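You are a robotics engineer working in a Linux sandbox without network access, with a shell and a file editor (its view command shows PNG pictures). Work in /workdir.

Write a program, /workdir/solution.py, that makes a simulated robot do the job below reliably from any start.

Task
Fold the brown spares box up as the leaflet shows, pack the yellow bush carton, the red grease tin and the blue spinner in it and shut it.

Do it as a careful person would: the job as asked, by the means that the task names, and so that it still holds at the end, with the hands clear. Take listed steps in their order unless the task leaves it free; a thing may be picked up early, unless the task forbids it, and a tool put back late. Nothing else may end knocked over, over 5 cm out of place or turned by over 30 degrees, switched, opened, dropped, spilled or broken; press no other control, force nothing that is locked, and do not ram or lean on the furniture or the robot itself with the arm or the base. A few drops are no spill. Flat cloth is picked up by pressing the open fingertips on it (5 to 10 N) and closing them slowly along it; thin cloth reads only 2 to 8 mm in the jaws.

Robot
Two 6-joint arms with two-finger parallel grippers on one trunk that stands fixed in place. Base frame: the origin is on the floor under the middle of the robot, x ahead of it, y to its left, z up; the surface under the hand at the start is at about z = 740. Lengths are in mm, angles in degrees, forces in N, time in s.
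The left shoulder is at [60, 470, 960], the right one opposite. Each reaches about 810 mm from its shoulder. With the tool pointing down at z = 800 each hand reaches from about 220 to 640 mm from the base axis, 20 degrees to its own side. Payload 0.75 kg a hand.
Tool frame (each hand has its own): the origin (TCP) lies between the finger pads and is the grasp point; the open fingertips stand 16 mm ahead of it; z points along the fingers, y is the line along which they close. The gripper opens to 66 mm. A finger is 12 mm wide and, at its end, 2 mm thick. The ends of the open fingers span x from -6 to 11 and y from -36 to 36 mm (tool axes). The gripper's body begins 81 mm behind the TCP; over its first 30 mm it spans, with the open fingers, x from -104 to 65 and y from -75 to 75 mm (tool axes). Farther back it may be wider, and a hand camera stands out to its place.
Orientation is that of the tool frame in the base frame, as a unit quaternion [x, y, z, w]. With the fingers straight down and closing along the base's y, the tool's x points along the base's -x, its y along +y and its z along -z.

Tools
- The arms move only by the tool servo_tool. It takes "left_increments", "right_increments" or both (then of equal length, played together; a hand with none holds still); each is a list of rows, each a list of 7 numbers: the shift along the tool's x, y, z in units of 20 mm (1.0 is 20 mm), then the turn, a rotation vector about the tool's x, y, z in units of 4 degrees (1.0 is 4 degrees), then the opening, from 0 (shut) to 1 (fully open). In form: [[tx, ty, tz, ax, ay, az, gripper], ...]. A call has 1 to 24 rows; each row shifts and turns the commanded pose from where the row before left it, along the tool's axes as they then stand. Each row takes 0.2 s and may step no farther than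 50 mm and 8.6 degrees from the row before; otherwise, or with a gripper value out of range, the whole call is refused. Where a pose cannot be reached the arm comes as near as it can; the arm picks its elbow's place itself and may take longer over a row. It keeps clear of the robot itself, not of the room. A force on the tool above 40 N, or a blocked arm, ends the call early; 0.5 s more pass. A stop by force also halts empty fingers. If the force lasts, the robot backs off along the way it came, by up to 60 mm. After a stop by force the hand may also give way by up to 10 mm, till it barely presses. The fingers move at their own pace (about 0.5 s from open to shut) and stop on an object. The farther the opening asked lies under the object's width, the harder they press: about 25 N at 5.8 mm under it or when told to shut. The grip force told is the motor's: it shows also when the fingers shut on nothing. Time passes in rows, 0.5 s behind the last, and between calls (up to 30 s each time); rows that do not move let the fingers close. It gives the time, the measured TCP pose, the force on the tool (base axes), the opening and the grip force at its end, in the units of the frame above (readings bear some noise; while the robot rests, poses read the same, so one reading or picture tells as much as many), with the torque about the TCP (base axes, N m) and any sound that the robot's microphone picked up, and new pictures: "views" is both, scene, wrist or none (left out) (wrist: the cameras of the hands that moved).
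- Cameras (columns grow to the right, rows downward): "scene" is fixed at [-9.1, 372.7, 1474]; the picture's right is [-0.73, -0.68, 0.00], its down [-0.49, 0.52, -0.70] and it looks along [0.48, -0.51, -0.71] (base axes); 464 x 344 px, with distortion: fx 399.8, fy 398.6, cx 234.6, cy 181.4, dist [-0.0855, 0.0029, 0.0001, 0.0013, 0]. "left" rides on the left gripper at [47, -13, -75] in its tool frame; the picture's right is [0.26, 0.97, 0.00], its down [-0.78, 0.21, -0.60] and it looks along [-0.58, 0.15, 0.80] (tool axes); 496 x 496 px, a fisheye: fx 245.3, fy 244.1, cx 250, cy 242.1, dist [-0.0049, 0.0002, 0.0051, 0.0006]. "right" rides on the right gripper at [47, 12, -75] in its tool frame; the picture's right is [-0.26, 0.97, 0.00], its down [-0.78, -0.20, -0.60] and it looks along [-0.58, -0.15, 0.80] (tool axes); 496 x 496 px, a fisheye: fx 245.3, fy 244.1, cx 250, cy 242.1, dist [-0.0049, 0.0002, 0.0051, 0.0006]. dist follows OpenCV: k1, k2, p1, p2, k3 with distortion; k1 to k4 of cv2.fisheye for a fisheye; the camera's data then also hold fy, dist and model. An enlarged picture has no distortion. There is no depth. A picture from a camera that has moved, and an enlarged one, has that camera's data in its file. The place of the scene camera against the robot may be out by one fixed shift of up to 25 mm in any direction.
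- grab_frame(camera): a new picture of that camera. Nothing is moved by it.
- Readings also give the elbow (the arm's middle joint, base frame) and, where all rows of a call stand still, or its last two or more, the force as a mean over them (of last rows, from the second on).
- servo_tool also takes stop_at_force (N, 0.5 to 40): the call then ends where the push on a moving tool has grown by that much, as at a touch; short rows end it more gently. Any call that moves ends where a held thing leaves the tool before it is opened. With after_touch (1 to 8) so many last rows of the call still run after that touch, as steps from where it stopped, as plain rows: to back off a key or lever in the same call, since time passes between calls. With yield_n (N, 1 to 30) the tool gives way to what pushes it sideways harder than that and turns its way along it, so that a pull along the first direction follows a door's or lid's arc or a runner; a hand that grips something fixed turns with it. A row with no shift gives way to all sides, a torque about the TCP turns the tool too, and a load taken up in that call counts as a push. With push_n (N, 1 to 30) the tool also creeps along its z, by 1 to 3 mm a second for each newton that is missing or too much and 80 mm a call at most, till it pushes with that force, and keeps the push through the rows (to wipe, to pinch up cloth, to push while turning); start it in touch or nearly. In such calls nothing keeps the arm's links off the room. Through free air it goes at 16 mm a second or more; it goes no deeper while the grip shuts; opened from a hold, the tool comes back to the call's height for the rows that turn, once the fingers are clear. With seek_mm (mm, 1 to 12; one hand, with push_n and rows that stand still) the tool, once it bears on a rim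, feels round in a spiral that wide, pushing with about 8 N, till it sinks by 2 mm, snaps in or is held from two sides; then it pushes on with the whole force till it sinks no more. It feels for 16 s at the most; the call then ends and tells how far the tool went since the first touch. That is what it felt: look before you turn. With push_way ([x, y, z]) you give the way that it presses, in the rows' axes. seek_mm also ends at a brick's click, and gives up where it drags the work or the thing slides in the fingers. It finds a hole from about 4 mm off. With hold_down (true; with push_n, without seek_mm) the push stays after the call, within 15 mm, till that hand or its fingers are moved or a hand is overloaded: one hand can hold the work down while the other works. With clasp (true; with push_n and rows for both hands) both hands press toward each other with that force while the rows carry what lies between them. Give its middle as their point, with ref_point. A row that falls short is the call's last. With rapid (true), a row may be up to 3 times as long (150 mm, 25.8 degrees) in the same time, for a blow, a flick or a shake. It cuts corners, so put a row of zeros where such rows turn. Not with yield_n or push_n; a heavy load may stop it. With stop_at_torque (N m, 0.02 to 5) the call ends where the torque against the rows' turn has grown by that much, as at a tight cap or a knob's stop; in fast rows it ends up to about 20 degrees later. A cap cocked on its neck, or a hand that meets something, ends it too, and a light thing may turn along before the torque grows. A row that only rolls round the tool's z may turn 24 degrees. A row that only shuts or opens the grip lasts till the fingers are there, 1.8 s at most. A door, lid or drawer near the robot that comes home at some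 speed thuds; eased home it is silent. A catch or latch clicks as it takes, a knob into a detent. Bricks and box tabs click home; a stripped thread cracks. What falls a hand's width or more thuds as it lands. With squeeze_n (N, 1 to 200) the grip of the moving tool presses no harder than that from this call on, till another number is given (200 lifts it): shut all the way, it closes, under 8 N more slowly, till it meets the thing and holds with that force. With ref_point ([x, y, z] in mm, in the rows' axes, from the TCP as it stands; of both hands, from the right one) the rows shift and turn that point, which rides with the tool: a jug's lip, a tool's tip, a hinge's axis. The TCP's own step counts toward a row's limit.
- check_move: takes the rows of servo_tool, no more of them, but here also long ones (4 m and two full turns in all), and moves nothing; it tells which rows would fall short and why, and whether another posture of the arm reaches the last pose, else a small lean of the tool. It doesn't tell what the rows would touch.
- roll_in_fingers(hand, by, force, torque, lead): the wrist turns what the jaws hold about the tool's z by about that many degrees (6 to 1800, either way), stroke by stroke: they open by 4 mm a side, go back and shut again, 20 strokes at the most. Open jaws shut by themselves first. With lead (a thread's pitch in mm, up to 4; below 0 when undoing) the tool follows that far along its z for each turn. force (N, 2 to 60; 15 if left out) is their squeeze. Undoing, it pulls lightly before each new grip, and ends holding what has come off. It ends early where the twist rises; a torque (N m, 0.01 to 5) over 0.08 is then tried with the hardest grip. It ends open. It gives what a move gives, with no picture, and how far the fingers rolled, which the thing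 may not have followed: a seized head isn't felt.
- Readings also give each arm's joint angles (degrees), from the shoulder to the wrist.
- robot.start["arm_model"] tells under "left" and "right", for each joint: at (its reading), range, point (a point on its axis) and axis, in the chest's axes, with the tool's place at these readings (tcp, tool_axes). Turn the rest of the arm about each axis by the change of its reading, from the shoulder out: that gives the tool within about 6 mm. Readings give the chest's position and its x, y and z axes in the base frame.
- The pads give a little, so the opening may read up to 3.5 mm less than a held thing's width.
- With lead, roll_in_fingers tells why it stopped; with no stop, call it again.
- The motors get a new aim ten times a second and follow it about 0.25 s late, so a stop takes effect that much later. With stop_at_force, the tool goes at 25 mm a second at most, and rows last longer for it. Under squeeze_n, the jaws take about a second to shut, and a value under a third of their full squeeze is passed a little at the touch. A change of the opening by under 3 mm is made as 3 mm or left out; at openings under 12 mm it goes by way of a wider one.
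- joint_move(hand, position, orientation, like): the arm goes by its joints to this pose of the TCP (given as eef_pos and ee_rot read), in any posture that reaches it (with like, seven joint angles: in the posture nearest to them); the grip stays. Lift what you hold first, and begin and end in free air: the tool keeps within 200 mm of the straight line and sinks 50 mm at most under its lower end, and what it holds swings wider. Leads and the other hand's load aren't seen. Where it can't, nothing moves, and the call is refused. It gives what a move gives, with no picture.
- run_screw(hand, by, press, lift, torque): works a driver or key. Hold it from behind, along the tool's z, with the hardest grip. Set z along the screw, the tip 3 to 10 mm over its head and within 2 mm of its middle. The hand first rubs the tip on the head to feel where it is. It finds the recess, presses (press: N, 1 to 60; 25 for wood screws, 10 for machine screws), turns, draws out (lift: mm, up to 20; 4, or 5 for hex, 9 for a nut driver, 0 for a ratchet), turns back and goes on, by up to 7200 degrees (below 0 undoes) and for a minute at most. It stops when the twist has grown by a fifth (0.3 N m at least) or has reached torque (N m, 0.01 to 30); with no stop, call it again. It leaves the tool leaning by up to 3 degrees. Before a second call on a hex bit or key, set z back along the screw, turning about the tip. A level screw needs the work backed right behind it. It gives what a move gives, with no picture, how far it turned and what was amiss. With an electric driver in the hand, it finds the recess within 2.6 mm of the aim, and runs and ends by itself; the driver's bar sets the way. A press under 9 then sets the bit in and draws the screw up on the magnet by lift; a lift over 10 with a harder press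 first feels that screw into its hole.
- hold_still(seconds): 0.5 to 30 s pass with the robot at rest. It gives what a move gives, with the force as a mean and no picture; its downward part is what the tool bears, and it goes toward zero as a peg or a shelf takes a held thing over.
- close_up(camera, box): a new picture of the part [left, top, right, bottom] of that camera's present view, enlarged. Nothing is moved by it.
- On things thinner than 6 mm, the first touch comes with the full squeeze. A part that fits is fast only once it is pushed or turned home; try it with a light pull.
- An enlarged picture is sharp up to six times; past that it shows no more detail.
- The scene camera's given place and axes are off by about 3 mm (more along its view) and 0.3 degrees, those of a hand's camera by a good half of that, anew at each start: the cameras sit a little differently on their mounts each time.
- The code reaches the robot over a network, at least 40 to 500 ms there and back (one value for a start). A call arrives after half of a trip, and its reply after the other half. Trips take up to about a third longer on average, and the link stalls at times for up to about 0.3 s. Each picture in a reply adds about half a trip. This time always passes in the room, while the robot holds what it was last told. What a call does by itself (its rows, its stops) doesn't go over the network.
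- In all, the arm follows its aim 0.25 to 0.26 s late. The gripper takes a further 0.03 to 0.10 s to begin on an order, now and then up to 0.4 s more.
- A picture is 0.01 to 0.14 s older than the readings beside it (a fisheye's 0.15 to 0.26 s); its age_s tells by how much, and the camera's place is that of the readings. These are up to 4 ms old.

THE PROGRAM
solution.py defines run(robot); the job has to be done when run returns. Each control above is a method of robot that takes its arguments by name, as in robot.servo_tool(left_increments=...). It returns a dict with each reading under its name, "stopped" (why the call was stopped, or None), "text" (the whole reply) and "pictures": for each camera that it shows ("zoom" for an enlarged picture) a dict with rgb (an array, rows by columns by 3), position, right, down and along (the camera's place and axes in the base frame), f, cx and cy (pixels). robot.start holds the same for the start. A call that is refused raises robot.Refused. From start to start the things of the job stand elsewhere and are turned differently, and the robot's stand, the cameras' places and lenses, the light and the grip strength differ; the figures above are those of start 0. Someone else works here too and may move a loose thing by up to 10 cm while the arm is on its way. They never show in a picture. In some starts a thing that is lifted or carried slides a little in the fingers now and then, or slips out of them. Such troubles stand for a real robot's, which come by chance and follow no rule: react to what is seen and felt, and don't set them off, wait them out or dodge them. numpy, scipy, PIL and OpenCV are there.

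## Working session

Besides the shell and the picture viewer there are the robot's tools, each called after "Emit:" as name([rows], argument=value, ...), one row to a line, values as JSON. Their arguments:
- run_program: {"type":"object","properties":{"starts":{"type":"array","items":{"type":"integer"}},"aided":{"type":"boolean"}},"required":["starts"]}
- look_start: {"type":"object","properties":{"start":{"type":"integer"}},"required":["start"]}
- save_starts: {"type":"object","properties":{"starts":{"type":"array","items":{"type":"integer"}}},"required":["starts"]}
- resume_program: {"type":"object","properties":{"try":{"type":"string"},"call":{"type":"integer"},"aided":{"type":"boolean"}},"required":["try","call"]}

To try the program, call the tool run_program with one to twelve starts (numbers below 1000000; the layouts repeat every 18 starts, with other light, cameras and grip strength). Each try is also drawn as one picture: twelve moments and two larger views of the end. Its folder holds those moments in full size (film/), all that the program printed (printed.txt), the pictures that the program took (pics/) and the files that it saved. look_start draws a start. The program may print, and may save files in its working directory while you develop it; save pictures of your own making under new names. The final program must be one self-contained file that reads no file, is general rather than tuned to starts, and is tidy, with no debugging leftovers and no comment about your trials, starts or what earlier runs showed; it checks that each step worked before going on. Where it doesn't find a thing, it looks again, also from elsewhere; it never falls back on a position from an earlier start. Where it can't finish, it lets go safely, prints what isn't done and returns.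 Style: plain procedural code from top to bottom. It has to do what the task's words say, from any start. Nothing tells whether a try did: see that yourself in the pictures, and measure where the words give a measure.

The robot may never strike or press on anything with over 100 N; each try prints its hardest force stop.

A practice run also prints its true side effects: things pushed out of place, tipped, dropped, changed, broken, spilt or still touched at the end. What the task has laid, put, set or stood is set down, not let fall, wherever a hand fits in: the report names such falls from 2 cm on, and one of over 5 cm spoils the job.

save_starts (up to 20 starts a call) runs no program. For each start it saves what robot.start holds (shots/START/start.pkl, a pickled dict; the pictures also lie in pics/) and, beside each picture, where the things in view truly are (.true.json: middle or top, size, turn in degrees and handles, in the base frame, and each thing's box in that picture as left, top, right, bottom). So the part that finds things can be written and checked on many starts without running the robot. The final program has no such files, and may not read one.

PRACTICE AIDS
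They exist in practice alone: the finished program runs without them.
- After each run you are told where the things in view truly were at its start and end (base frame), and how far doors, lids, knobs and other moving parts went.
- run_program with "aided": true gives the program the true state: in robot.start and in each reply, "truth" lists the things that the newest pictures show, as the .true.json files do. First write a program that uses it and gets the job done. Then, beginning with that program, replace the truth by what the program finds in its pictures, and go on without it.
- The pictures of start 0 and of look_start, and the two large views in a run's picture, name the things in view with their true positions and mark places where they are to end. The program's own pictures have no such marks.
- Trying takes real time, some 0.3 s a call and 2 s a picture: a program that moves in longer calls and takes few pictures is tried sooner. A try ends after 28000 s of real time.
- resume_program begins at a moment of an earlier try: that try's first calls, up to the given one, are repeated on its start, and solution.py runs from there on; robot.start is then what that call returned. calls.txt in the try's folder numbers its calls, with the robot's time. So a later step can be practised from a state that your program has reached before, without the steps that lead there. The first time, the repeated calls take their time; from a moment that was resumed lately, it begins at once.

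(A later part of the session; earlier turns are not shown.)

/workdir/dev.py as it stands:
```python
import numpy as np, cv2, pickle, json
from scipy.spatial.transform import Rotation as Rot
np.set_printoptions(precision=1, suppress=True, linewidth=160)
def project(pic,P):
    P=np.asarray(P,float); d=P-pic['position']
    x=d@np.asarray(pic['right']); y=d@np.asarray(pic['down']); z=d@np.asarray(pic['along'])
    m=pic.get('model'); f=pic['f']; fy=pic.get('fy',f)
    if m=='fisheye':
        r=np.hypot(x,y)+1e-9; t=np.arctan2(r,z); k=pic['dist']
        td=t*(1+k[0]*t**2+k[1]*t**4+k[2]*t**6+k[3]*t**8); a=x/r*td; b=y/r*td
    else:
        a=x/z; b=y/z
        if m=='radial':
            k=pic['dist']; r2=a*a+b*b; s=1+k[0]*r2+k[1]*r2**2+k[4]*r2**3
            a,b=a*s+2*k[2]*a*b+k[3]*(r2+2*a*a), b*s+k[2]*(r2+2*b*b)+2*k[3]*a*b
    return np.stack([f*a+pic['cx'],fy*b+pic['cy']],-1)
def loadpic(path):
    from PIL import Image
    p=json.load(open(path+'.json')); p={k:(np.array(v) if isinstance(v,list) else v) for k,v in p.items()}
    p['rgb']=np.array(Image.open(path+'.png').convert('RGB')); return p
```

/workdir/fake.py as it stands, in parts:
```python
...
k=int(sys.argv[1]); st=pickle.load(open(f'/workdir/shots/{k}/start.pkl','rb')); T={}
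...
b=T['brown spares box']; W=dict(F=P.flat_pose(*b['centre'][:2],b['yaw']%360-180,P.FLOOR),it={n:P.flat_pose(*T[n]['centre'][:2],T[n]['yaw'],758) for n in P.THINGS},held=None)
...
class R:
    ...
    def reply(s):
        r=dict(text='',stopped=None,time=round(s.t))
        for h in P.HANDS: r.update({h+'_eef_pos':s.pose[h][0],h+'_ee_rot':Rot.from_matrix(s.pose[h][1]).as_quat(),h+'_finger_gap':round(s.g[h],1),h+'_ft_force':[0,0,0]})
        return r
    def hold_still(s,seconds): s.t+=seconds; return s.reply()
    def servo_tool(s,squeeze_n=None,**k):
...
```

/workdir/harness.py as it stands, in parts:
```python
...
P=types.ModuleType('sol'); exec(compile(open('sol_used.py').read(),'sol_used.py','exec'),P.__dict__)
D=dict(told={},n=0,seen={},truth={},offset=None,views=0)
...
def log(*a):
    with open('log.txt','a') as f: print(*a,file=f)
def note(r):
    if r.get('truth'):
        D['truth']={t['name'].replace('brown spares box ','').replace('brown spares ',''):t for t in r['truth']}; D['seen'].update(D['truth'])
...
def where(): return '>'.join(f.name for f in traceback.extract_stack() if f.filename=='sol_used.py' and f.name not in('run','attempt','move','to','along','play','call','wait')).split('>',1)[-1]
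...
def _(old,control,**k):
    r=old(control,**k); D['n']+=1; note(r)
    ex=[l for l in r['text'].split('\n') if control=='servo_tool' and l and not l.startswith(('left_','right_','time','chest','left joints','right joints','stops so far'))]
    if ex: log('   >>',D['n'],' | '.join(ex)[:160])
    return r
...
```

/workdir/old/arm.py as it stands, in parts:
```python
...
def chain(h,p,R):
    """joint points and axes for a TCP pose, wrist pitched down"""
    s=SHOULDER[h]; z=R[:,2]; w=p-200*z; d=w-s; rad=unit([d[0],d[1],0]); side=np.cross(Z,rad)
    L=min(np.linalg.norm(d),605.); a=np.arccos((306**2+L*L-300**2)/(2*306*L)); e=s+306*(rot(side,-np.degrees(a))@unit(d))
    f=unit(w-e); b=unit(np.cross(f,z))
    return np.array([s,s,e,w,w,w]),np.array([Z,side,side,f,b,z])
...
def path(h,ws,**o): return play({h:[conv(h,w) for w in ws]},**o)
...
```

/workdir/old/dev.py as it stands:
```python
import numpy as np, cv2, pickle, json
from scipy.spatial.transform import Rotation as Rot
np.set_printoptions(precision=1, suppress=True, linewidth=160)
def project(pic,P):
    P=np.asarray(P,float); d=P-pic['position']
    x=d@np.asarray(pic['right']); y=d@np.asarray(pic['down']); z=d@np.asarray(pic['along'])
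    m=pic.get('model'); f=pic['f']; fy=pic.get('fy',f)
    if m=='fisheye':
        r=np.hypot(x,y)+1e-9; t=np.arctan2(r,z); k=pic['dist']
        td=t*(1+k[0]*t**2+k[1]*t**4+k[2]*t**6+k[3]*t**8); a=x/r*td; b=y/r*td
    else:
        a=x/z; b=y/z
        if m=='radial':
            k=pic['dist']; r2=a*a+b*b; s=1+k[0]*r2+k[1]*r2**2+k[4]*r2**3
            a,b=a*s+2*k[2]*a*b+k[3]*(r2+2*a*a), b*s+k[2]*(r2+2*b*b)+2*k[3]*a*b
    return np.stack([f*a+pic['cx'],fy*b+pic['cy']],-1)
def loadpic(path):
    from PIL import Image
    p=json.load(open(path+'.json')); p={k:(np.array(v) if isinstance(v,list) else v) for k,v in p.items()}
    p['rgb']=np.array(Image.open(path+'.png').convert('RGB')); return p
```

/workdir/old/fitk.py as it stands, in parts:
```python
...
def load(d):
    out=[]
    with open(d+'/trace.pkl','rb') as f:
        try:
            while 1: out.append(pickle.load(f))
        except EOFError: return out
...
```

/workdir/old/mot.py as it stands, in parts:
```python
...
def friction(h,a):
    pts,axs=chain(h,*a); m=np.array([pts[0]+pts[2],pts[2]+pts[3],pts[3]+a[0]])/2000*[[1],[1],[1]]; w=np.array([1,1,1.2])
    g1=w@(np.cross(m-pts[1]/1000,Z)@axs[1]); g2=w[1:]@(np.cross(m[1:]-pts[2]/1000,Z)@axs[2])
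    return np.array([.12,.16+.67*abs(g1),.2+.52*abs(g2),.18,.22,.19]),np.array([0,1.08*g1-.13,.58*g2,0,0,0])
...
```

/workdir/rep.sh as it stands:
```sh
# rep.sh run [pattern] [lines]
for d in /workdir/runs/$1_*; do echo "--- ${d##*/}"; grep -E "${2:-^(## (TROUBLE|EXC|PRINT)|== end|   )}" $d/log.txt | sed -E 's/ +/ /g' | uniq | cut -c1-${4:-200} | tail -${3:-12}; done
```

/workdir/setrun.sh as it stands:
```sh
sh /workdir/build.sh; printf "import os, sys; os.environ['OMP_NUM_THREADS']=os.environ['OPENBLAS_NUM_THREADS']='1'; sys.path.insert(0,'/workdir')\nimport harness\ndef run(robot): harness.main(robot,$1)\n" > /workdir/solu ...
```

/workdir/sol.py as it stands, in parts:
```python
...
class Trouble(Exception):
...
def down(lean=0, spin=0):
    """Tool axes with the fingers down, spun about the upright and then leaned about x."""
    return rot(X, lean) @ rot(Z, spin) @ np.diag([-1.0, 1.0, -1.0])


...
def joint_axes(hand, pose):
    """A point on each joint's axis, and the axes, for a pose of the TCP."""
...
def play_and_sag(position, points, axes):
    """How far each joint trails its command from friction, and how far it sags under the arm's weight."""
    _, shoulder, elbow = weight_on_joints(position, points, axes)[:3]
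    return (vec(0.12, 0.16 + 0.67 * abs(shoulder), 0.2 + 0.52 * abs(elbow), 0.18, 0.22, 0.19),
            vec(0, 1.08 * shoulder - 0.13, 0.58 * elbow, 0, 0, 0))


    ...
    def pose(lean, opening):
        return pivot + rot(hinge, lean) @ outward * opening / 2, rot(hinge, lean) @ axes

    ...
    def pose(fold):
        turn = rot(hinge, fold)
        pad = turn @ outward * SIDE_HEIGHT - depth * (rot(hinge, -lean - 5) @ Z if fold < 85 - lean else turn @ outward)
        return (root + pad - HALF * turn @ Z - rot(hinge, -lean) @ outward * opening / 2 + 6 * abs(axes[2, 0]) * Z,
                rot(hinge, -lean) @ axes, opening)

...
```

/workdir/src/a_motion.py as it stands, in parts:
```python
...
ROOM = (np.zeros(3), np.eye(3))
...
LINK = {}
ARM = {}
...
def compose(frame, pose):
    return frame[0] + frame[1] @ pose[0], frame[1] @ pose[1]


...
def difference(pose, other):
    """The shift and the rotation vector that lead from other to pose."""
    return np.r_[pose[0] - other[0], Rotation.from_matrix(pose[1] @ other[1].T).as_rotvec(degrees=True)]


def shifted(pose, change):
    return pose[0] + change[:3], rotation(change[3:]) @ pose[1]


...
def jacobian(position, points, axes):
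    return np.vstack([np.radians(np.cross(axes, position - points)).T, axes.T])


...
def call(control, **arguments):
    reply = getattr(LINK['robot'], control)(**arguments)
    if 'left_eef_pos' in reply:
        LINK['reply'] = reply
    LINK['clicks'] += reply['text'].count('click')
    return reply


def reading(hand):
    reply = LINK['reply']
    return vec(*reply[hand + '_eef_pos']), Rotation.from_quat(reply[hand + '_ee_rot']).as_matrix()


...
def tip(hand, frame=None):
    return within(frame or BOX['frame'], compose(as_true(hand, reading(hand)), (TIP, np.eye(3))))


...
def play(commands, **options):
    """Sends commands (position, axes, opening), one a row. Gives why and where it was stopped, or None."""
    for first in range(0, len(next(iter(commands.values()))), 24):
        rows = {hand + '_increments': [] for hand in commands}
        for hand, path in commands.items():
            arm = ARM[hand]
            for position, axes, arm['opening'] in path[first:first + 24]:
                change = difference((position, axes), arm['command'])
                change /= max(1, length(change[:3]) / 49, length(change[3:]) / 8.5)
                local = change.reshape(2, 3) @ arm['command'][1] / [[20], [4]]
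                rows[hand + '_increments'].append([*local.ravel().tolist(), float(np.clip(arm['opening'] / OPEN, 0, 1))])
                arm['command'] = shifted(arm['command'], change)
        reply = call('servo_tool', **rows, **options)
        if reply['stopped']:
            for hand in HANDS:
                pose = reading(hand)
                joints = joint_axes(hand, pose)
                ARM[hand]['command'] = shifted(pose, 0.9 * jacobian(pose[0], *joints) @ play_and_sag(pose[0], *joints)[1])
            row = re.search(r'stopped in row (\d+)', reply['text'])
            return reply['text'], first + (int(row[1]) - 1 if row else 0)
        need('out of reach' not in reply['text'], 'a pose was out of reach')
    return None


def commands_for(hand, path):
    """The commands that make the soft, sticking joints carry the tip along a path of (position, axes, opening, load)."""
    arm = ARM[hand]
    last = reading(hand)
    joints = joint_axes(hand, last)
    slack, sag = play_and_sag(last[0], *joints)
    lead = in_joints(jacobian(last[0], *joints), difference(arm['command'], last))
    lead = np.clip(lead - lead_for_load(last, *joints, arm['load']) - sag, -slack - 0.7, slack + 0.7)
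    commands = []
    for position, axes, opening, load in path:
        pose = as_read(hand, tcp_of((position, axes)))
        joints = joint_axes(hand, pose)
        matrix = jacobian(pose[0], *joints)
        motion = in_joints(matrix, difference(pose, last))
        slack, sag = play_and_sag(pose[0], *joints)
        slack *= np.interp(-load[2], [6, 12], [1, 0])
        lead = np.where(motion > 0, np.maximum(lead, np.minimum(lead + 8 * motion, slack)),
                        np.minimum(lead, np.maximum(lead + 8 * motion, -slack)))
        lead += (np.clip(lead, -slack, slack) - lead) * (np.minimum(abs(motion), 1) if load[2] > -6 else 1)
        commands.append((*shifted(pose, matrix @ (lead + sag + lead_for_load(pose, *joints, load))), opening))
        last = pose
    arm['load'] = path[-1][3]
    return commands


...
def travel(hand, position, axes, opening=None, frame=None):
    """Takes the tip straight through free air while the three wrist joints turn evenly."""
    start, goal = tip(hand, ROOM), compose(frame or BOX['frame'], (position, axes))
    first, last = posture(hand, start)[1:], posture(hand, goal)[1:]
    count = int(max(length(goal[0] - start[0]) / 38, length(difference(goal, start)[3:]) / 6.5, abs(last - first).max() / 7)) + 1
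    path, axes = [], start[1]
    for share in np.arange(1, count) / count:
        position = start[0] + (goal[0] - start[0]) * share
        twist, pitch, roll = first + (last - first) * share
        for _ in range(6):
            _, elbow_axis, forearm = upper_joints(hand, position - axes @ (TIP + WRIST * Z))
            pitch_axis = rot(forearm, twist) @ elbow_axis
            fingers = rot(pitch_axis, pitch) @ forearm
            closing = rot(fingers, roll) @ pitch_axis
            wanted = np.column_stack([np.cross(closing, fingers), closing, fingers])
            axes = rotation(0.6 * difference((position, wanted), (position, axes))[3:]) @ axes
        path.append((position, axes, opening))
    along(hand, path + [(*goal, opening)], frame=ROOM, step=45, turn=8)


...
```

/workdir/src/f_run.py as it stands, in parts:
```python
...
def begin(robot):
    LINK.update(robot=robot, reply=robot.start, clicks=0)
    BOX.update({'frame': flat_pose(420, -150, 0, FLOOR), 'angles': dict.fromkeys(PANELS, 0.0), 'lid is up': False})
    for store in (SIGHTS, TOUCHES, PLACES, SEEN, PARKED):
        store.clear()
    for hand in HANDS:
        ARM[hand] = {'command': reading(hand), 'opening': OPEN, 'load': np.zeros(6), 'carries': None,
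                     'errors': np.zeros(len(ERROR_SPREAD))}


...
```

```bash
cd /workdir; sh rep.sh 087 '^(## (cal|spot)|[0-9]+ .*(take|hover|set_down))' 17 250 | sed 's/clear_the_board>park>//'
```

```text
--- 087_start1
73 park>set_down>settle l [-124. 550. 6.] e [ 1.4 -4.5 3.5] Fz 6 g 42.2 | box-0,0,0 
74 park>set_down>settle l [-125. 551. 5.] e [-0.4 -3.4 2.2] Fz 2 g 42.2 | box-0,0,0 
75 park>set_down>settle l [-125. 551. 4.] e [ 0.2 -3.7 1.3] Fz 2 g 42.2 | box-0,0,0 
76 park>set_down l [-123. 549. 0.] e [ 2.2 -5.4 5.6] Fz 20 g 42.5 | box-0,0,0 
77 park>set_down l [-122. 549. 0.] e [ 2.9 -5.5 5.5] Fz 1 g 51.2 | box-0,0,0 
78 park>set_down l [-124. 553. 25.] e [ 1.2 -1.8 4.8] Fz -8 g 51.2 | box-0,0,0 
79 park>set_down l [-123. 552. 70.] e [ 2.5 -1.3 4.2] Fz -9 g 51.2 | box-0,0,0 
80 park>hover>travel l [-123. 550. 70.] e [ 2.1 -2.2 4.4] Fz 1 g 66.0 | box-0,0,0 
## spot 82 red grease tin (array([322., 347., 750.]), 45) err [-1.1 2.9 0. ] tilt 0
86 park>take>hover>travel l [-119. 292. 79.] e [ 6.3 -0.2 7.5] Fz 2 g 66.0 | box-0,0,-0 
## spot 88 blue spinner (array([320., 92., 756.]), 0) err [-0.3 1.6 -2. ] tilt 0
89 park>take>settle l [-125. 292. 41.] e [ 0.8 -3.6 9.2] Fz 4 g 66.0 | box-0,0,-0 
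90 park>take>settle l [-122. 295. 38.] e [ 3.5 -1. 6.8] Fz 4 g 66.0 | box-0,0,-0 
91 park>take>settle l [-122. 295. 38.] e [ 3.5 -0.9 6.7] Fz 3 g 66.0 | box-0,0,-0 
92 park>take>settle l [-124. 293. 39.] e [ 1.7 -2.9 7.7] Fz 1 g 66.0 | box-0,0,-0 
93 park>take>settle l [-125. 294. 16.] e [ 0.9 -2.5 5.7] Fz 4 g 66.0 | box-0,0,-0 
94 park>take>settle l [-123. 293. 16.] e [ 2.3 -3.2 5. ] Fz 4 g 66.0 | box-0,0,-0 
--- 087_start11
## cal [0.3 0.6 0.4 1.3 0.3 0.7 0.3 0.4 0.6 0.5] [-1.1 0.3 -0.3 1.6 -2.4 -0.8 -0. 0.6 0.1 0.3 1.2 2.1 -0.1 -0.1 -0. ] [-0.2 -0.2 0.2 -1.2 0.5 1.1 0. -0.6 -1. 0.4 -0.3 -2.3 -0.2 -0.3 0. ] off [ 3. -3.5 -0.7]
## spot 50 blue spinner (array([367., 168., 756.]), 0) err [ 6.7 -3.2 -2. ] tilt 0
## spot 50 red grease tin (array([337., 250., 756.]), 0) err [ 7.6 -3.7 1. ] tilt 14
## spot 50 yellow bush carton (array([442., 182., 756.]), 162) err [ 7.3 -3.5 -2. ] -1 tilt 0
54 park>take>hover>travel l [-67. 350. 76.] e [ 5.2 -4.2 4.7] Fz 1 g 66.0 | box0,0,-0 
## spot 56 red grease tin (array([335., 253., 756.]), 90) err [ 6.2 -0.7 1. ] tilt 14
57 park>take>settle l [-69. 358. 37.] e [ 4.6 -1.7 5.7] Fz 5 g 66.0 | box0,0,-0 
58 park>take>settle l [-74. 359. 35.] e [ 0.5 -0.5 3.4] Fz 4 g 66.0 | box0,0,-0 
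59 park>take>settle l [-73. 359. 34.] e [ 1.1 -0.2 2.2] Fz 4 g 66.0 | box0,0,-0 
60 park>take>settle l [-73. 360. 34.] e [0.6 0.4 1.9] Fz 1 g 66.0 | box0,0,-0 
61 park>take>settle l [-71. 357. 17.] e [ 3.1 -2.6 6.2] Fz 5 g 66.0 | box0,0,-0 
62 park>take>settle l [-72. 358. 15.] e [ 1.6 -1.4 4. ] Fz 3 g 66.0 | box0,0,-0 
63 park>take>settle l [-70. 358. 9.] e [ 4.3 -1.8 5.6] Fz 5 g 66.0 | box0,0,-0 
64 park>take>settle l [-73. 358. 7.] e [ 0.9 -0.9 3.1] Fz 3 g 66.0 | box0,0,-0 
65 park>take l [-72. 358. -1.] e [ 2.5 -1.4 4.5] Fz 3 g 66.0 | box0,0,-0 
66 park>take l [-72. 358. 8.] e [ 2.1 -1.5 4.5] Fz -8 g 66.0 | box0,0,-0 
67 park>take l [-71. 356. 10.] e [ 2.5 -2.9 6.4] Fz -6 g 0.0 | box0,0,-0 
--- 087_start2
## cal [0.3 0.3 0.7 0.3 0.9 1. 1.1 1.6 1.3] [ 0.7 -0.3 0.2 -1.8 0.4 3.5 -0. 1.8 -0.5 2.3 -0.2 -0.7 -0.1 -0. 0. ] [-0.8 0.4 -0.7 1. 1.9 0.1 0. -1.8 -0.1 1.7 0.8 -2.2 -0.3 -0.1 0. ] off [-1.4 -3.7 0. ]
## cal [0.3 0.3 0.7 0.3 0.9 1. 1.1 1.6 1.3] [ 0.7 -0.3 0.2 -1.8 0.4 3.5 -0. 1.8 -0.5 2.3 -0.2 -0.7 -0.1 -0. 0. ] [-0.8 0.3 -0.6 1. 1.9 0.1 0. -1.8 0.1 1.8 0.8 -1.9 -0.3 -0.1 0. ] off [-1.7 -3.8 0. ]
## spot 50 blue spinner (array([300., 6., 756.]), 135) err [-0.4 -1. -2. ] tilt 0
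## spot 50 red grease tin (array([466., 131., 756.]), 27) err [-0.7 -2.1 -2. ] tilt 0
## spot 50 yellow bush carton (array([503., -7., 756.]), 0) err [-0.4 -3.4 -2. ] -1 tilt 0
54 park>take>hover>travel l [-19. 393. 82.] e [ 3.5 -2.9 10.4] Fz 1 g 65.9 | box-1,0,-0 
## spot 56 red grease tin (array([464., 132., 756.]), 0) err [-2.8 -1.2 -2. ] tilt 0
57 park>take>settle l [-21. 396. 41.] e [ 3.8 -3.7 9.5] Fz 5 g 65.9 | box-1,0,-0 
58 park>take>settle l [-21. 396. 40.] e [ 3.8 -3.7 7.9] Fz 4 g 65.9 | box-1,0,-0 
59 park>take>settle l [-22. 396. 37.] e [ 3. -2.8 5.6] Fz 4 g 65.9 | box-1,0,-0 
60 park>take>settle l [-24. 400. 34.] e [0.8 0.8 2.6] Fz 2 g 65.9 | box-1,0,-0 
61 park>take>settle l [-24. 396. 19.] e [ 1.1 -3.1 8.8] Fz 4 g 65.9 | box-1,0,-0 
62 park>take>settle l [-23. 396. 17.] e [ 2. -2.9 6.5] Fz 4 g 65.9 | box-1,0,-0 
--- 087_start5
## cal [1. 0.6 0.3 0.5 0.9 0.7 0.4 0.5 0.4 0.7] [ 0.3 -0. 0. -2.1 -2.8 -0.5 0. -0.1 0.5 1.9 1. -0.6 0. -0. -0. ] [-0.2 -0.2 0.3 -1.5 -1. 1.7 -0. 0.1 -0.1 -1.4 -0.6 -0.1 -0.1 -0.1 0. ] off [ 4. -5.1 -0.5]
## cal [1. 0.5 0.4 0.8 1. 0.7 0.4 0.5 0.4 0.7] [ 0.3 -0. 0. -2.1 -2.8 -0.6 0. -0.2 0.5 1.9 1. -0.6 0. -0. -0. ] [-0.2 -0. 0.1 -1.5 -0.9 1.6 -0. 0.2 -0.6 -1.4 -0.7 -1. -0.1 -0.2 0. ] off [ 4.6 -4.9 -0.5]
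## spot 50 blue spinner (array([380., 194., 756.]), 90) err [ 7.8 -7.2 -1. ] tilt 23
## spot 53 red grease tin (array([532., 56., 756.]), 0) err [ 9.2 -6.2 -2. ] tilt 0
## spot 56 blue spinner (array([382., 195., 756.]), 63) err [10.3 -5.9 -1. ] tilt 23
## spot 56 yellow bush carton (array([385., 73., 756.]), 3) err [ 6.3 -10.5 -2. ] -1 tilt 0
60 park>take>hover>travel l [-27. 342. 79.] e [ 2.8 -2.7 7.5] Fz 2 g 66.0 | box0,0,0 
## spot 62 blue spinner (array([379., 197., 756.]), 27) err [ 6.8 -3.8 -1. ] tilt 23
63 park>take>settle l [-29. 345. 39.] e [ 3.6 -3.9 7.6] Fz 4 g 66.0 | box0,0,0 
64 park>take>settle l [-31. 348. 38.] e [ 1.6 -0.9 6.1] Fz 3 g 66.0 | box0,0,0 
65 park>take>settle l [-32. 347. 36.] e [ 1.3 -1.8 4.8] Fz 4 g 66.0 | box0,0,0 
66 park>take>settle l [-32. 347. 35.] e [ 1. -1.4 3.5] Fz 3 g 66.0 | box0,0,0 
67 park>take>settle l [-30. 347. 17.] e [ 2.6 -2. 6.8] Fz 4 g 66.0 | box0,0,0 
68 park>take>settle l [-29. 346. 17.] e [ 3.7 -2.8 6.8] Fz 3 g 66.0 | box0,0,0 
```

```bash
cd /workdir; ls old | head -40; grep -n -i -E 'sag|slack|fric' old/*.py | cut -c1-220 | head -30; head -c 600 runs/087_start1/calls.txt; grep -E '^[0-9]+ .* r \[' runs/087_start1/log.txt | cut -c1-130 | head -14
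```

```text
arm.py
back.py
cal.py
dev.py
ears.py
fitb.py
fitk.py
fitk2.py
fold.py
fr.py
fr2.py
fr3.py
fr4.py
fr5.py
front.py
front2.py
kin.py
lib.py
model.py
mont.py
mot.py
pipe.py
rect.py
reg.py
sides.py
stage.py
t1.py
t2.py
t3.py
t4.py
t5.py
top.py
tr.py
old/back.py:35:        l=np.interp(a,[30,90],[45,35]); e=np.array([0,-cos(a),sin(a)]); n=np.array([0,sin(a),cos(a)]); sag=np.interp(a,[0,17,90],[0,-40,-25])*f
old/back.py:36:        return W(*(-86.5*Y+e*238+n*(sag-2)+rot(X,l)@Y*30)),WR(rot(X,l)@DOWN),60,WR(n*f)
old/back.py:42:    a=read_of(h,p-R@TIP,R); a=shifted(a,basis(h,*a)@friction(h,a)[1])
old/fitb.py:24:        print(run[-8:],h,'delta',c[:6],'band',c[6:12],'sag',c[13:17],'res',np.array([r[JJ==j].std() for j in range(6)]))
old/fr.py:19:        print('  ',j,ok.sum(),'band',x[:2],'sag',x[2:],'res',np.std(A@x-E[ok,j]).round(3),'g',g.min().round(2),g.max().round(2))
old/fr2.py:11:        a=pose(h,l); J=basis(h,*a); e=np.linalg.solve(J,diff(c,a)); dq=np.linalg.solve(J,diff(a,pose(h,b))); G_=grav(h,a); bd,sag=friction(h,a)
old/fr2.py:14:            X0=150+300*i; Y0=200+400*k; y=e[j]-(sag[j] if i<2 else 0)+(0 if i<2 or i==4 else .6)
old/fr3.py:13:        e=np.linalg.solve(J,diff(cmd[h],a)); dq=np.linalg.solve(J,diff(a,prev)); b,sag=friction(h,a)
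old/fr3.py:14:        print(n,'dq',dq[1:5],'lead',e[1:5],'model',(sag+np.sign(dq)*b)[1:5],'L',np.linalg.norm(a[0]-200*a[1][:,2]-SHOULDER[h]).round(),np.array(last[h+'_joint angles'])[[1,3]])
old/fr4.py:10:    _,ps,cmd,last=get(run,n); a=pose(h,last); e=np.linalg.solve(basis(h,*a),diff(cmd[h],a)); b,sag=friction(h,a)
old/fr4.py:11:    print(run,n,h[0],'lead',e-sag,'ff',loadlead(h,a,six(F)),'q',np.array(last[h+'_joint angles'])[[0,1,3,4,5,6]].round(),joints(h,*a).round(),'F',last[h+'_ft_force'],'T',last[h+'_torque'])
old/fr5.py:16:        tau=-(np.cross(axs,(a[0]-pts)/1000)@F+axs@M); lead=np.linalg.solve(basis(h,*a),diff(cmd[h],a)); b,sag=friction(h,a)
old/fr5.py:17:        D.append((lead,sag,tau,b))
old/fr5.py:18:        if d.endswith('037_start11'): print(n,h[0],'lead',lead-sag,'tau',tau,'F',F.round())
old/mot.py:14:def friction(h,a):
old/mot.py:35:G['halted']=lambda h:shifted(pose(h),basis(h,*pose(h))@friction(h,pose(h))[1]*.9)
old/mot.py:41:        BAND,sag=friction(h,prev); lead=np.clip(tojoints(h,prev,diff(S['cmd'][h],prev))-loadlead(h,prev,F0)-sag,-BAND-.7,BAND+.7); out[h]=[]
old/mot.py:43:            a=read_of(h,t-R@TIP,R); dq=tojoints(h,a,diff(a,prev)); prev=a; BAND,sag=friction(h,a); BAND=BAND*np.interp(-F[2],[6,12],[1,0])
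old/mot.py:46:            out[h].append((*shifted(a,basis(h,*a)@(lead+sag+loadlead(h,a,F))),min(max(g/66,0),1)))
old/reg.py:6:  for mode in('J','J+mount','J+mount+base','J+mount+sag','J+mount+base+sag'):
old/reg.py:14:        if 'sag' in mode:
1 2.3 s servo_tool
2 4.2 s servo_tool
3 5.5 s hold_still
4 5.8 s grab_frame
5 8.7 s servo_tool
6 10.0 s hold_still
7 10.4 s grab_frame
8 15.0 s servo_tool
9 16.4 s hold_still
10 16.7 s grab_frame
11 21.2 s servo_tool
12 22.5 s hold_still
13 22.8 s grab_frame
14 27.3 s servo_tool
15 28.6 s hold_still
16 29.0 s grab_frame
17 34.1 s servo_tool
18 35.4 s hold_still
19 35.8 s grab_frame
20 39.3 s servo_tool
21 42.4 s servo_tool
22 43.7 s hold_still
23 44.0 s grab_frame
24 48.3 s servo_tool
25 49.7 s hold_still
26 50.0 s grab_frame
27 54.5 s servo_tool
28 55.8 s hold_still
29 56.1 s grab_frame
30 592 find_blank>travel r [-19. -23. 297.] e [ 1.  -2.8  6.3] Fz -8 g 66.0 | box24,-56,-0 
5 calibrate>travel r [-20. -49. 175.] e [0.  1.5 5.5] Fz 4 g 66.0 | box-1,21,-0 
8 calibrate>travel r [  1.   2. 126.] e [0.7 2.1 5.7] Fz 4 g 66.0 | box-1,21,-0 
11 calibrate>travel r [  1. -18. 115.] e [0.5 2.4 5. ] Fz 2 g 66.0 | box-1,21,-0 
14 calibrate>travel r [-40.   2. 136.] e [0.2 1.6 6.2] Fz -3 g 66.0 | box-1,21,-0 
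17 calibrate>travel r [-30. -48. 116.] e [0.  1.7 6.3] Fz 0 g 66.0 | box-1,21,-0 
20 calibrate>rest>travel r [-115. -152.  304.] e [0.3 0.9 3.1] Fz 4 g 66.0 | box-1,21,-0 
37 feel_height>press>travel r [ -1. -25.  92.] e [-1.   5.3  6.8] Fz 1 g 0.0 | box0,-0,-0 
38 feel_height>press r [  2. -27.  34.] e [2.  2.9 7.7] Fz 4 g 0.0 | box0,-0,-0 
39 feel_height>press>settle r [  2. -29.  15.] e [1.6 1.4 7.2] Fz 5 g 0.0 | box0,-0,-0 
40 feel_height>press>settle r [  1. -28.  13.] e [1.2 1.8 5.6] Fz 3 g 0.0 | box0,-0,-0 
41 feel_height>press>settle r [  1. -27.  12.] e [1.5 3.1 4.9] Fz 4 g 0.0 | box0,-0,-0 
42 feel_height>press>settle r [  2. -27.  12.] e [1.6 3.1 4.9] Fz 2 g 0.0 | box0,-0,-0 
43 feel_height>press r [ -0. -29.   1.] e [-0.4  1.4 -0.1] Fz 3 g 0.0 | box0,-0,-0 
```

```bash
cd /workdir; sed -n 1,50p old/mot.py | cut -c1-260
```

```text
from arm import *
BAND=np.array([.1,.55,.42,.25,.25,.25])
STIFF=np.array([75,280,215,78,37,10.4])
def six(F): return np.r_[F,0,0,0][:6]
def at(r,F): return np.r_[F,np.cross(r,F)]
def diff(a,b): return np.r_[a[0]-b[0],np.degrees(Rot.from_matrix(a[1]@b[1].T).as_rotvec())]
def shifted(a,x): return a[0]+x[:3],Rot.from_rotvec(np.radians(x[3:])).as_matrix()@a[1]
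def tojoints(h,a,x):
    J=basis(h,*a); Wt=np.array([1,1,1,4,4,4])[:,None]; J=J*Wt
    return np.linalg.solve(J.T@J+np.eye(6)*.05,J.T@(x*Wt[:,0]))
def loadlead(h,a,F):
    pts,axs=chain(h,*a); t=a[0]+a[1]@TIP
    return np.degrees((np.cross(axs,(t-pts)/1000)@F[:3]+axs@six(F)[3:]/1000)/STIFF)
def friction(h,a):
    pts,axs=chain(h,*a); m=np.array([pts[0]+pts[2],pts[2]+pts[3],pts[3]+a[0]])/2000*[[1],[1],[1]]; w=np.array([1,1,1.2])
    g1=w@(np.cross(m-pts[1]/1000,Z)@axs[1]); g2=w[1:]@(np.cross(m[1:]-pts[2]/1000,Z)@axs[2])
    return np.array([.12,.16+.67*abs(g1),.2+.52*abs(g2),.18,.22,.19]),np.array([0,1.08*g1-.13,.58*g2,0,0,0])
def move(step=30,turn=6.5,rest=1,**kw):
    """left=/right= lists of (tip, R, gap mm); load {hand: force that the tip is to exert}"""
    paths={h:kw.pop(h) for h in('left','right') if h in kw}; S.setdefault('load',{'left':np.zeros(3),'right':np.zeros(3)})
    cur={h:(*tip(h),S['grip'][h]*66,six(S['load'][h])) for h in paths}; dense={h:[] for h in paths}
    for k in range(max(len(p) for p in paths.values())):
        goal={}
        for h in paths:
            w=list(paths[h][min(k,len(paths[h])-1)])+[None]*3; goal[h]=tuple(cur[h][i] if w[i] is None else six(w[i]) if i==3 else w[i] for i in range(4))
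        n=max(1,*[int(np.ceil(max(np.linalg.norm(diff(goal[h],cur[h])[:3])/step,np.linalg.norm(diff(goal[h],cur[h])[3:])/turn)-1e-6)) for h in paths])
        for h in paths:
            dense[h]+=[(*interp(cur[h],goal[h],i/n),cur[h][2]+(goal[h][2]-cur[h][2])*i/n,cur[h][3]+(goal[h][3]-cur[h][3])*i/n) for i in range(1,n+1)]; cur[h]=goal[h]
    clearance(dense); S.setdefault('goal',{}).update(cur)
    for k in range(6):
        r=follow(dense,rest,kw)
        if not r['stopped'] or 'left the tool' not in r['text']: return r
        dense={h:d[min(r['at'],len(d)-1):] for h,d in dense.items()}
    return r
G['halted']=lambda h:shifted(pose(h),basis(h,*pose(h))@friction(h,pose(h))[1]*.9)
G['restore']=lambda h:move(**{h:[(None,)]})
def follow(dense,rest,kw):
    out={}
    for h in dense:
        prev=pose(h); F0=S['load'][h]; S['load'][h]=dense[h][-1][3]
        BAND,sag=friction(h,prev); lead=np.clip(tojoints(h,prev,diff(S['cmd'][h],prev))-loadlead(h,prev,F0)-sag,-BAND-.7,BAND+.7); out[h]=[]
        for t,R,g,F in dense[h]:
            a=read_of(h,t-R@TIP,R); dq=tojoints(h,a,diff(a,prev)); prev=a; BAND,sag=friction(h,a); BAND=BAND*np.interp(-F[2],[6,12],[1,0])
            lead=np.where(dq>0,np.maximum(lead,np.minimum(lead+8*dq,BAND)),np.minimum(lead,np.maximum(lead+8*dq,-BAND)))
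            lead+=(np.clip(lead,-BAND,BAND)-lead)*(np.minimum(abs(dq),1) if F[2]>-6 else 1)
            out[h].append((*shifted(a,basis(h,*a)@(lead+sag+loadlead(h,a,F))),min(max(g/66,0),1)))
        out[h]+=[out[h][-1]]*rest
    return play(out,step=49,turn=8.5,**kw)
def unwind(h,a,b):
    """the pose half way from a to b that keeps the wrist roll within its range"""
```

```bash
cd /workdir; grep -n -A12 'def chain' old/*.py | cut -c1-220 | head -24; grep -n -A4 'def basis' old/*.py | cut -c1-200; cd old; python3 - <<'E'
import sys; sys.path[:0]=['.','..']
import numpy as np, sol, mot
np.set_printoptions(precision=2,suppress=True)
for h,p in(('left',(400,200,800)),('right',(400,-100,800))):
    a=(np.array(p,float),sol.down()); print(mot.friction(h,a),sol.play_and_sag(a[0],*sol.joint_axes(h,a)),mot.chain(h,*a)[1][1],sol.joint_axes(h,a)[1][1])
E
```

```text
old/arm.py:5:def chain(h,p,R):
old/arm.py-6-    """joint points and axes for a TCP pose, wrist pitched down"""
old/arm.py-7-    s=SHOULDER[h]; z=R[:,2]; w=p-200*z; d=w-s; rad=unit([d[0],d[1],0]); side=np.cross(Z,rad)
old/arm.py-8-    L=min(np.linalg.norm(d),605.); a=np.arccos((306**2+L*L-300**2)/(2*306*L)); e=s+306*(rot(side,-np.degrees(a))@unit(d))
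old/arm.py-9-    f=unit(w-e); b=unit(np.cross(f,z))
old/arm.py-10-    return np.array([s,s,e,w,w,w]),np.array([Z,side,side,f,b,z])
old/arm.py-11-def basis(h,p,R):
old/arm.py-12-    pts,axs=chain(h,p,R)
old/arm.py-13-    return np.vstack([np.cross(axs,p-pts).T*np.pi/180,axs.T])
old/arm.py-14-def true_of(h,p,R):
old/arm.py-15-    c=S.get('cal',{}).get(h)
old/arm.py-16-    if c is None: return p,R
old/arm.py-17-    x=basis(h,p,R)@c[:6]; return p+x[:3]+c[12:15]+R@S.get('mountk',0*c[6:9]).__mul__(c[6:9]),Rot.from_rotvec(np.radians(x[3:])).as_matrix()@R
--
old/front.py:9:def chainpt(a,rho,off=0):
old/front.py-10-    """a point on the inner wall, rho from its crease and off from its middle plane to the outer side, and the wall's direction"""
old/front.py-11-    d=lambda t:np.array([0,cos(t),sin(t)]); c=np.cumsum(a)
old/front.py-12-    return np.array([0,86.5,0])+d(c[0])*51.3+d(c[1])*6.8+d(c[2])*rho+d(c[2]-90)*off,c[2]
old/front.py-13-def raise_front(h,a0):
old/front.py-14-    Rt=lambda phi:WR(rot(X,phi-90)@DOWN); g=24; R=Rt(45); y=WR(rot(X,-45)@Y)*g/2; rho=24
old/front.py-15-    c=W(0,193,.6)
old/front.py-16-    to(h,c-y+WR(Y*12+Z*40),R,g); fine(h,c-y+WR(Y*8)+Z*2,R); along(h,[(c-y+WR(Y*5),R),(W(0,187.5,.6)-y,R)],step=3); sg(h,'under')
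old/front.py-17-    along(h,[(W(*chainpt(a,r,2)[0])-y,R,g,WR(Z*2-Y*1)) for a,r in(((5,4,14),44),((10,6,16),38),((14,8,16),32),((18,8,16),rho))]); sg(h,'ramp')
old/front.py-18-    to(h,W(*chainpt((20,8,16),rho)[0]),R,0,squeeze_n=20,rest=4); sg(h,'grasp')
old/arm.py:11:def basis(h,p,R):
old/arm.py-12-    pts,axs=chain(h,p,R)
old/arm.py-13-    return np.vstack([np.cross(axs,p-pts).T*np.pi/180,axs.T])
old/arm.py-14-def true_of(h,p,R):
old/arm.py-15-    c=S.get('cal',{}).get(h)
(array([0.12, 0.79, 0.41, 0.18, 0.22, 0.19]), array([ 0.  , -1.15, -0.23,  0.  ,  0.  ,  0.  ])) (array([0.12, 0.79, 0.41, 0.18, 0.22, 0.19]), array([ 0.  , -1.15, -0.23,  0.  ,  0.  ,  0.  ])) [ 0.62  0.78 -0.  ] [ 0.62  0.78 -0.  ]
(array([0.12, 0.89, 0.43, 0.18, 0.22, 0.19]), array([ 0.  , -1.31, -0.26,  0.  ,  0.  ,  0.  ])) (array([0.12, 0.89, 0.43, 0.18, 0.22, 0.19]), array([ 0.  , -1.31, -0.26,  0.  ,  0.  ,  0.  ])) [-0.74  0.68  0.  ] [-0.74  0.68  0.  ]
```

```bash
cd /workdir/old; grep -n -B6 -A6 'joint_move' lib.py arm.py mot.py | cut -c1-240 | head -60; grep -n "cmd'\]" lib.py | cut -c1-240
```

```text
mot.py-68-def sg(h,tag=''):
mot.py-69-    p,R=tip(h); g=S['goal'][h]; e=diff((p,R),g)
mot.py-70-    log(S['n'],tag,h[0],B(p),'err',S['box'][0].T@e[:3],e[3:],'F',force(h).round(),'g',gap(h),S['last'][h+'_gripper_force'],'|',brief())
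mot.py-71-
mot.py-72-def home():
mot.py-73-    for h,p in(('left',[330,250,1000]),('right',[330,-250,1000])):
mot.py:74:        call('joint_move',hand=h,position=p,orientation=[0,1,0,0]); S['cmd'][h]=(np.array(p,float),DOWN)
mot.py-75-def look(P=(0,0,0),half=70): return zoom(W(*P),half)
mot.py-76-def turn(h,piv,ax,deg,g=None,per=6,**o):
mot.py-77-    p,R=tip(h); n=int(np.ceil(abs(deg)/per))
mot.py-78-    return along(h,[(piv+rot(ax,a)@(p-piv),rot(ax,a)@R,None) for a in np.linspace(0,deg,n+1)[1:]],**o)
mot.py-79-
mot.py-80-def hold(h,u,v,R,F=18,z=1.5):
32:        for h in('left','right'): S['cmd'][h]=pose(h); S['grip'][h]=1.
38:    hands=list(paths); cur={h:(*S['cmd'][h],S['grip'][h]) for h in hands}; rows={h:[] for h in hands}; ps={h:[] for h in hands}; src=[]
58:            j=min(i+24,N)-1; S['cmd'][h]=ps[h][j]; S['grip'][h]=rows[h][j][6]
59:        with open('trace.pkl','ab') as f: pickle.dump((S['n'],{h:ps[h][i:i+24] for h in hands},dict(S['cmd']),S['last']),f)
64:            for h in('left','right'): S['cmd'][h]=G['halted'](h)
72:    return play({h:[(np.array(p,float),S['cmd'][h][1] if R is None else R,g)]},**opt)
74:    p,R=pose(h); c=S['cmd'][h]
```

```bash
cd /workdir; python3 - <<'E'
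s=open('src/a_motion.py').read()
s=s.replace("""                ARM[hand]['command'] = shifted(pose, 0.9 * jacobian(pose[0], *joints) @ play_and_sag(pose[0], *joints)[1])
""","""                ARM[hand].update(command=shifted(pose, 0.9 * jacobian(pose[0], *joints) @ play_and_sag(pose[0], *joints)[1]),
                                 anchored=False)
""")
s=s.replace('''def commands_for(hand, path):''','''def anchor(hand):
    """Rows only add to the command, which is not known exactly at first or after a stop; this sets it outright."""
    if not ARM[hand]['anchored']:
        position, axes = ARM[hand]['command']
        call('joint_move', hand=hand, position=position.tolist(), orientation=Rotation.from_matrix(axes).as_quat().tolist(),
             like=list(LINK['reply'][hand + '_joint angles']))
        ARM[hand]['anchored'] = True


def commands_for(hand, path):''')
s=s.replace('''    start, goal = tip(hand, ROOM), compose(''','''    anchor(hand)
    start, goal = tip(hand, ROOM), compose(''')
open('src/a_motion.py','w').write(s)
s=open('src/f_run.py').read()
s=s.replace("{'command': reading(hand), 'opening'","{'command': reading(hand), 'anchored': False, 'opening'")
open('src/f_run.py','w').write(s)
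s=open('harness.py').read()
s=s.replace("""    r=old(control,**k); D['n']+=1; note(r)
""","""    b={h:P.reading(h) for h in P.HANDS}; r=old(control,**k); D['n']+=1; note(r)
    if control=='joint_move': log('   >> anchor',k['hand'],P.difference(P.reading(k['hand']),b[k['hand']]))
    with open('trace.pkl','ab') as f:
        for h in P.HANDS:
            if h+'_increments' in k: a=P.ARM[h]; pickle.dump(dict(n=D['n'],hand=h,rows=k[h+'_increments'],cmd=a['command'],read=P.reading(h),before=b[h],load=a['load'],anchored=a['anchored'],stopped=r['stopped'],carries=a['carries'],F=r[h+'_ft_force'],where=where()),f)
""")
open('harness.py','w').write(s)
s=open('fake.py').read()
s=s.replace("    def hold_still(s,seconds)","    def joint_move(s,**k): return s.reply()\n    def hold_still(s,seconds)").replace("h+'_ft_force':[0,0,0]","h+'_ft_force':[0,0,0],h+'_joint angles':[0]*7")
open('fake.py','w').write(s)
E
sh setrun.sh "use='truth',strict=True"; python3 fake.py 1 1; tail -2 /tmp/f/000_start0/log.txt; python3 -c "
import pickle; s=pickle.load(open('shots/0/start.pkl','rb')); print([k for k in s])"
```

```text
## EXC SystemError('last') ['run:1520']
== end 118 174 cpu 8 
['stopped', 'text', 'time', 'left_eef_pos', 'left_ee_rot', 'left_ft_force', 'left_torque', 'left_finger_gap', 'left_gripper_force', 'left_joint angles', 'left_elbow', 'right_eef_pos', 'right_ee_rot', 'right_ft_force', 'right_torque', 'right_finger_gap', 'right_gripper_force', 'right_joint angles', 'right_elbow', 'chest position', 'chest axes', 'pictures', 'arm_model']
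```

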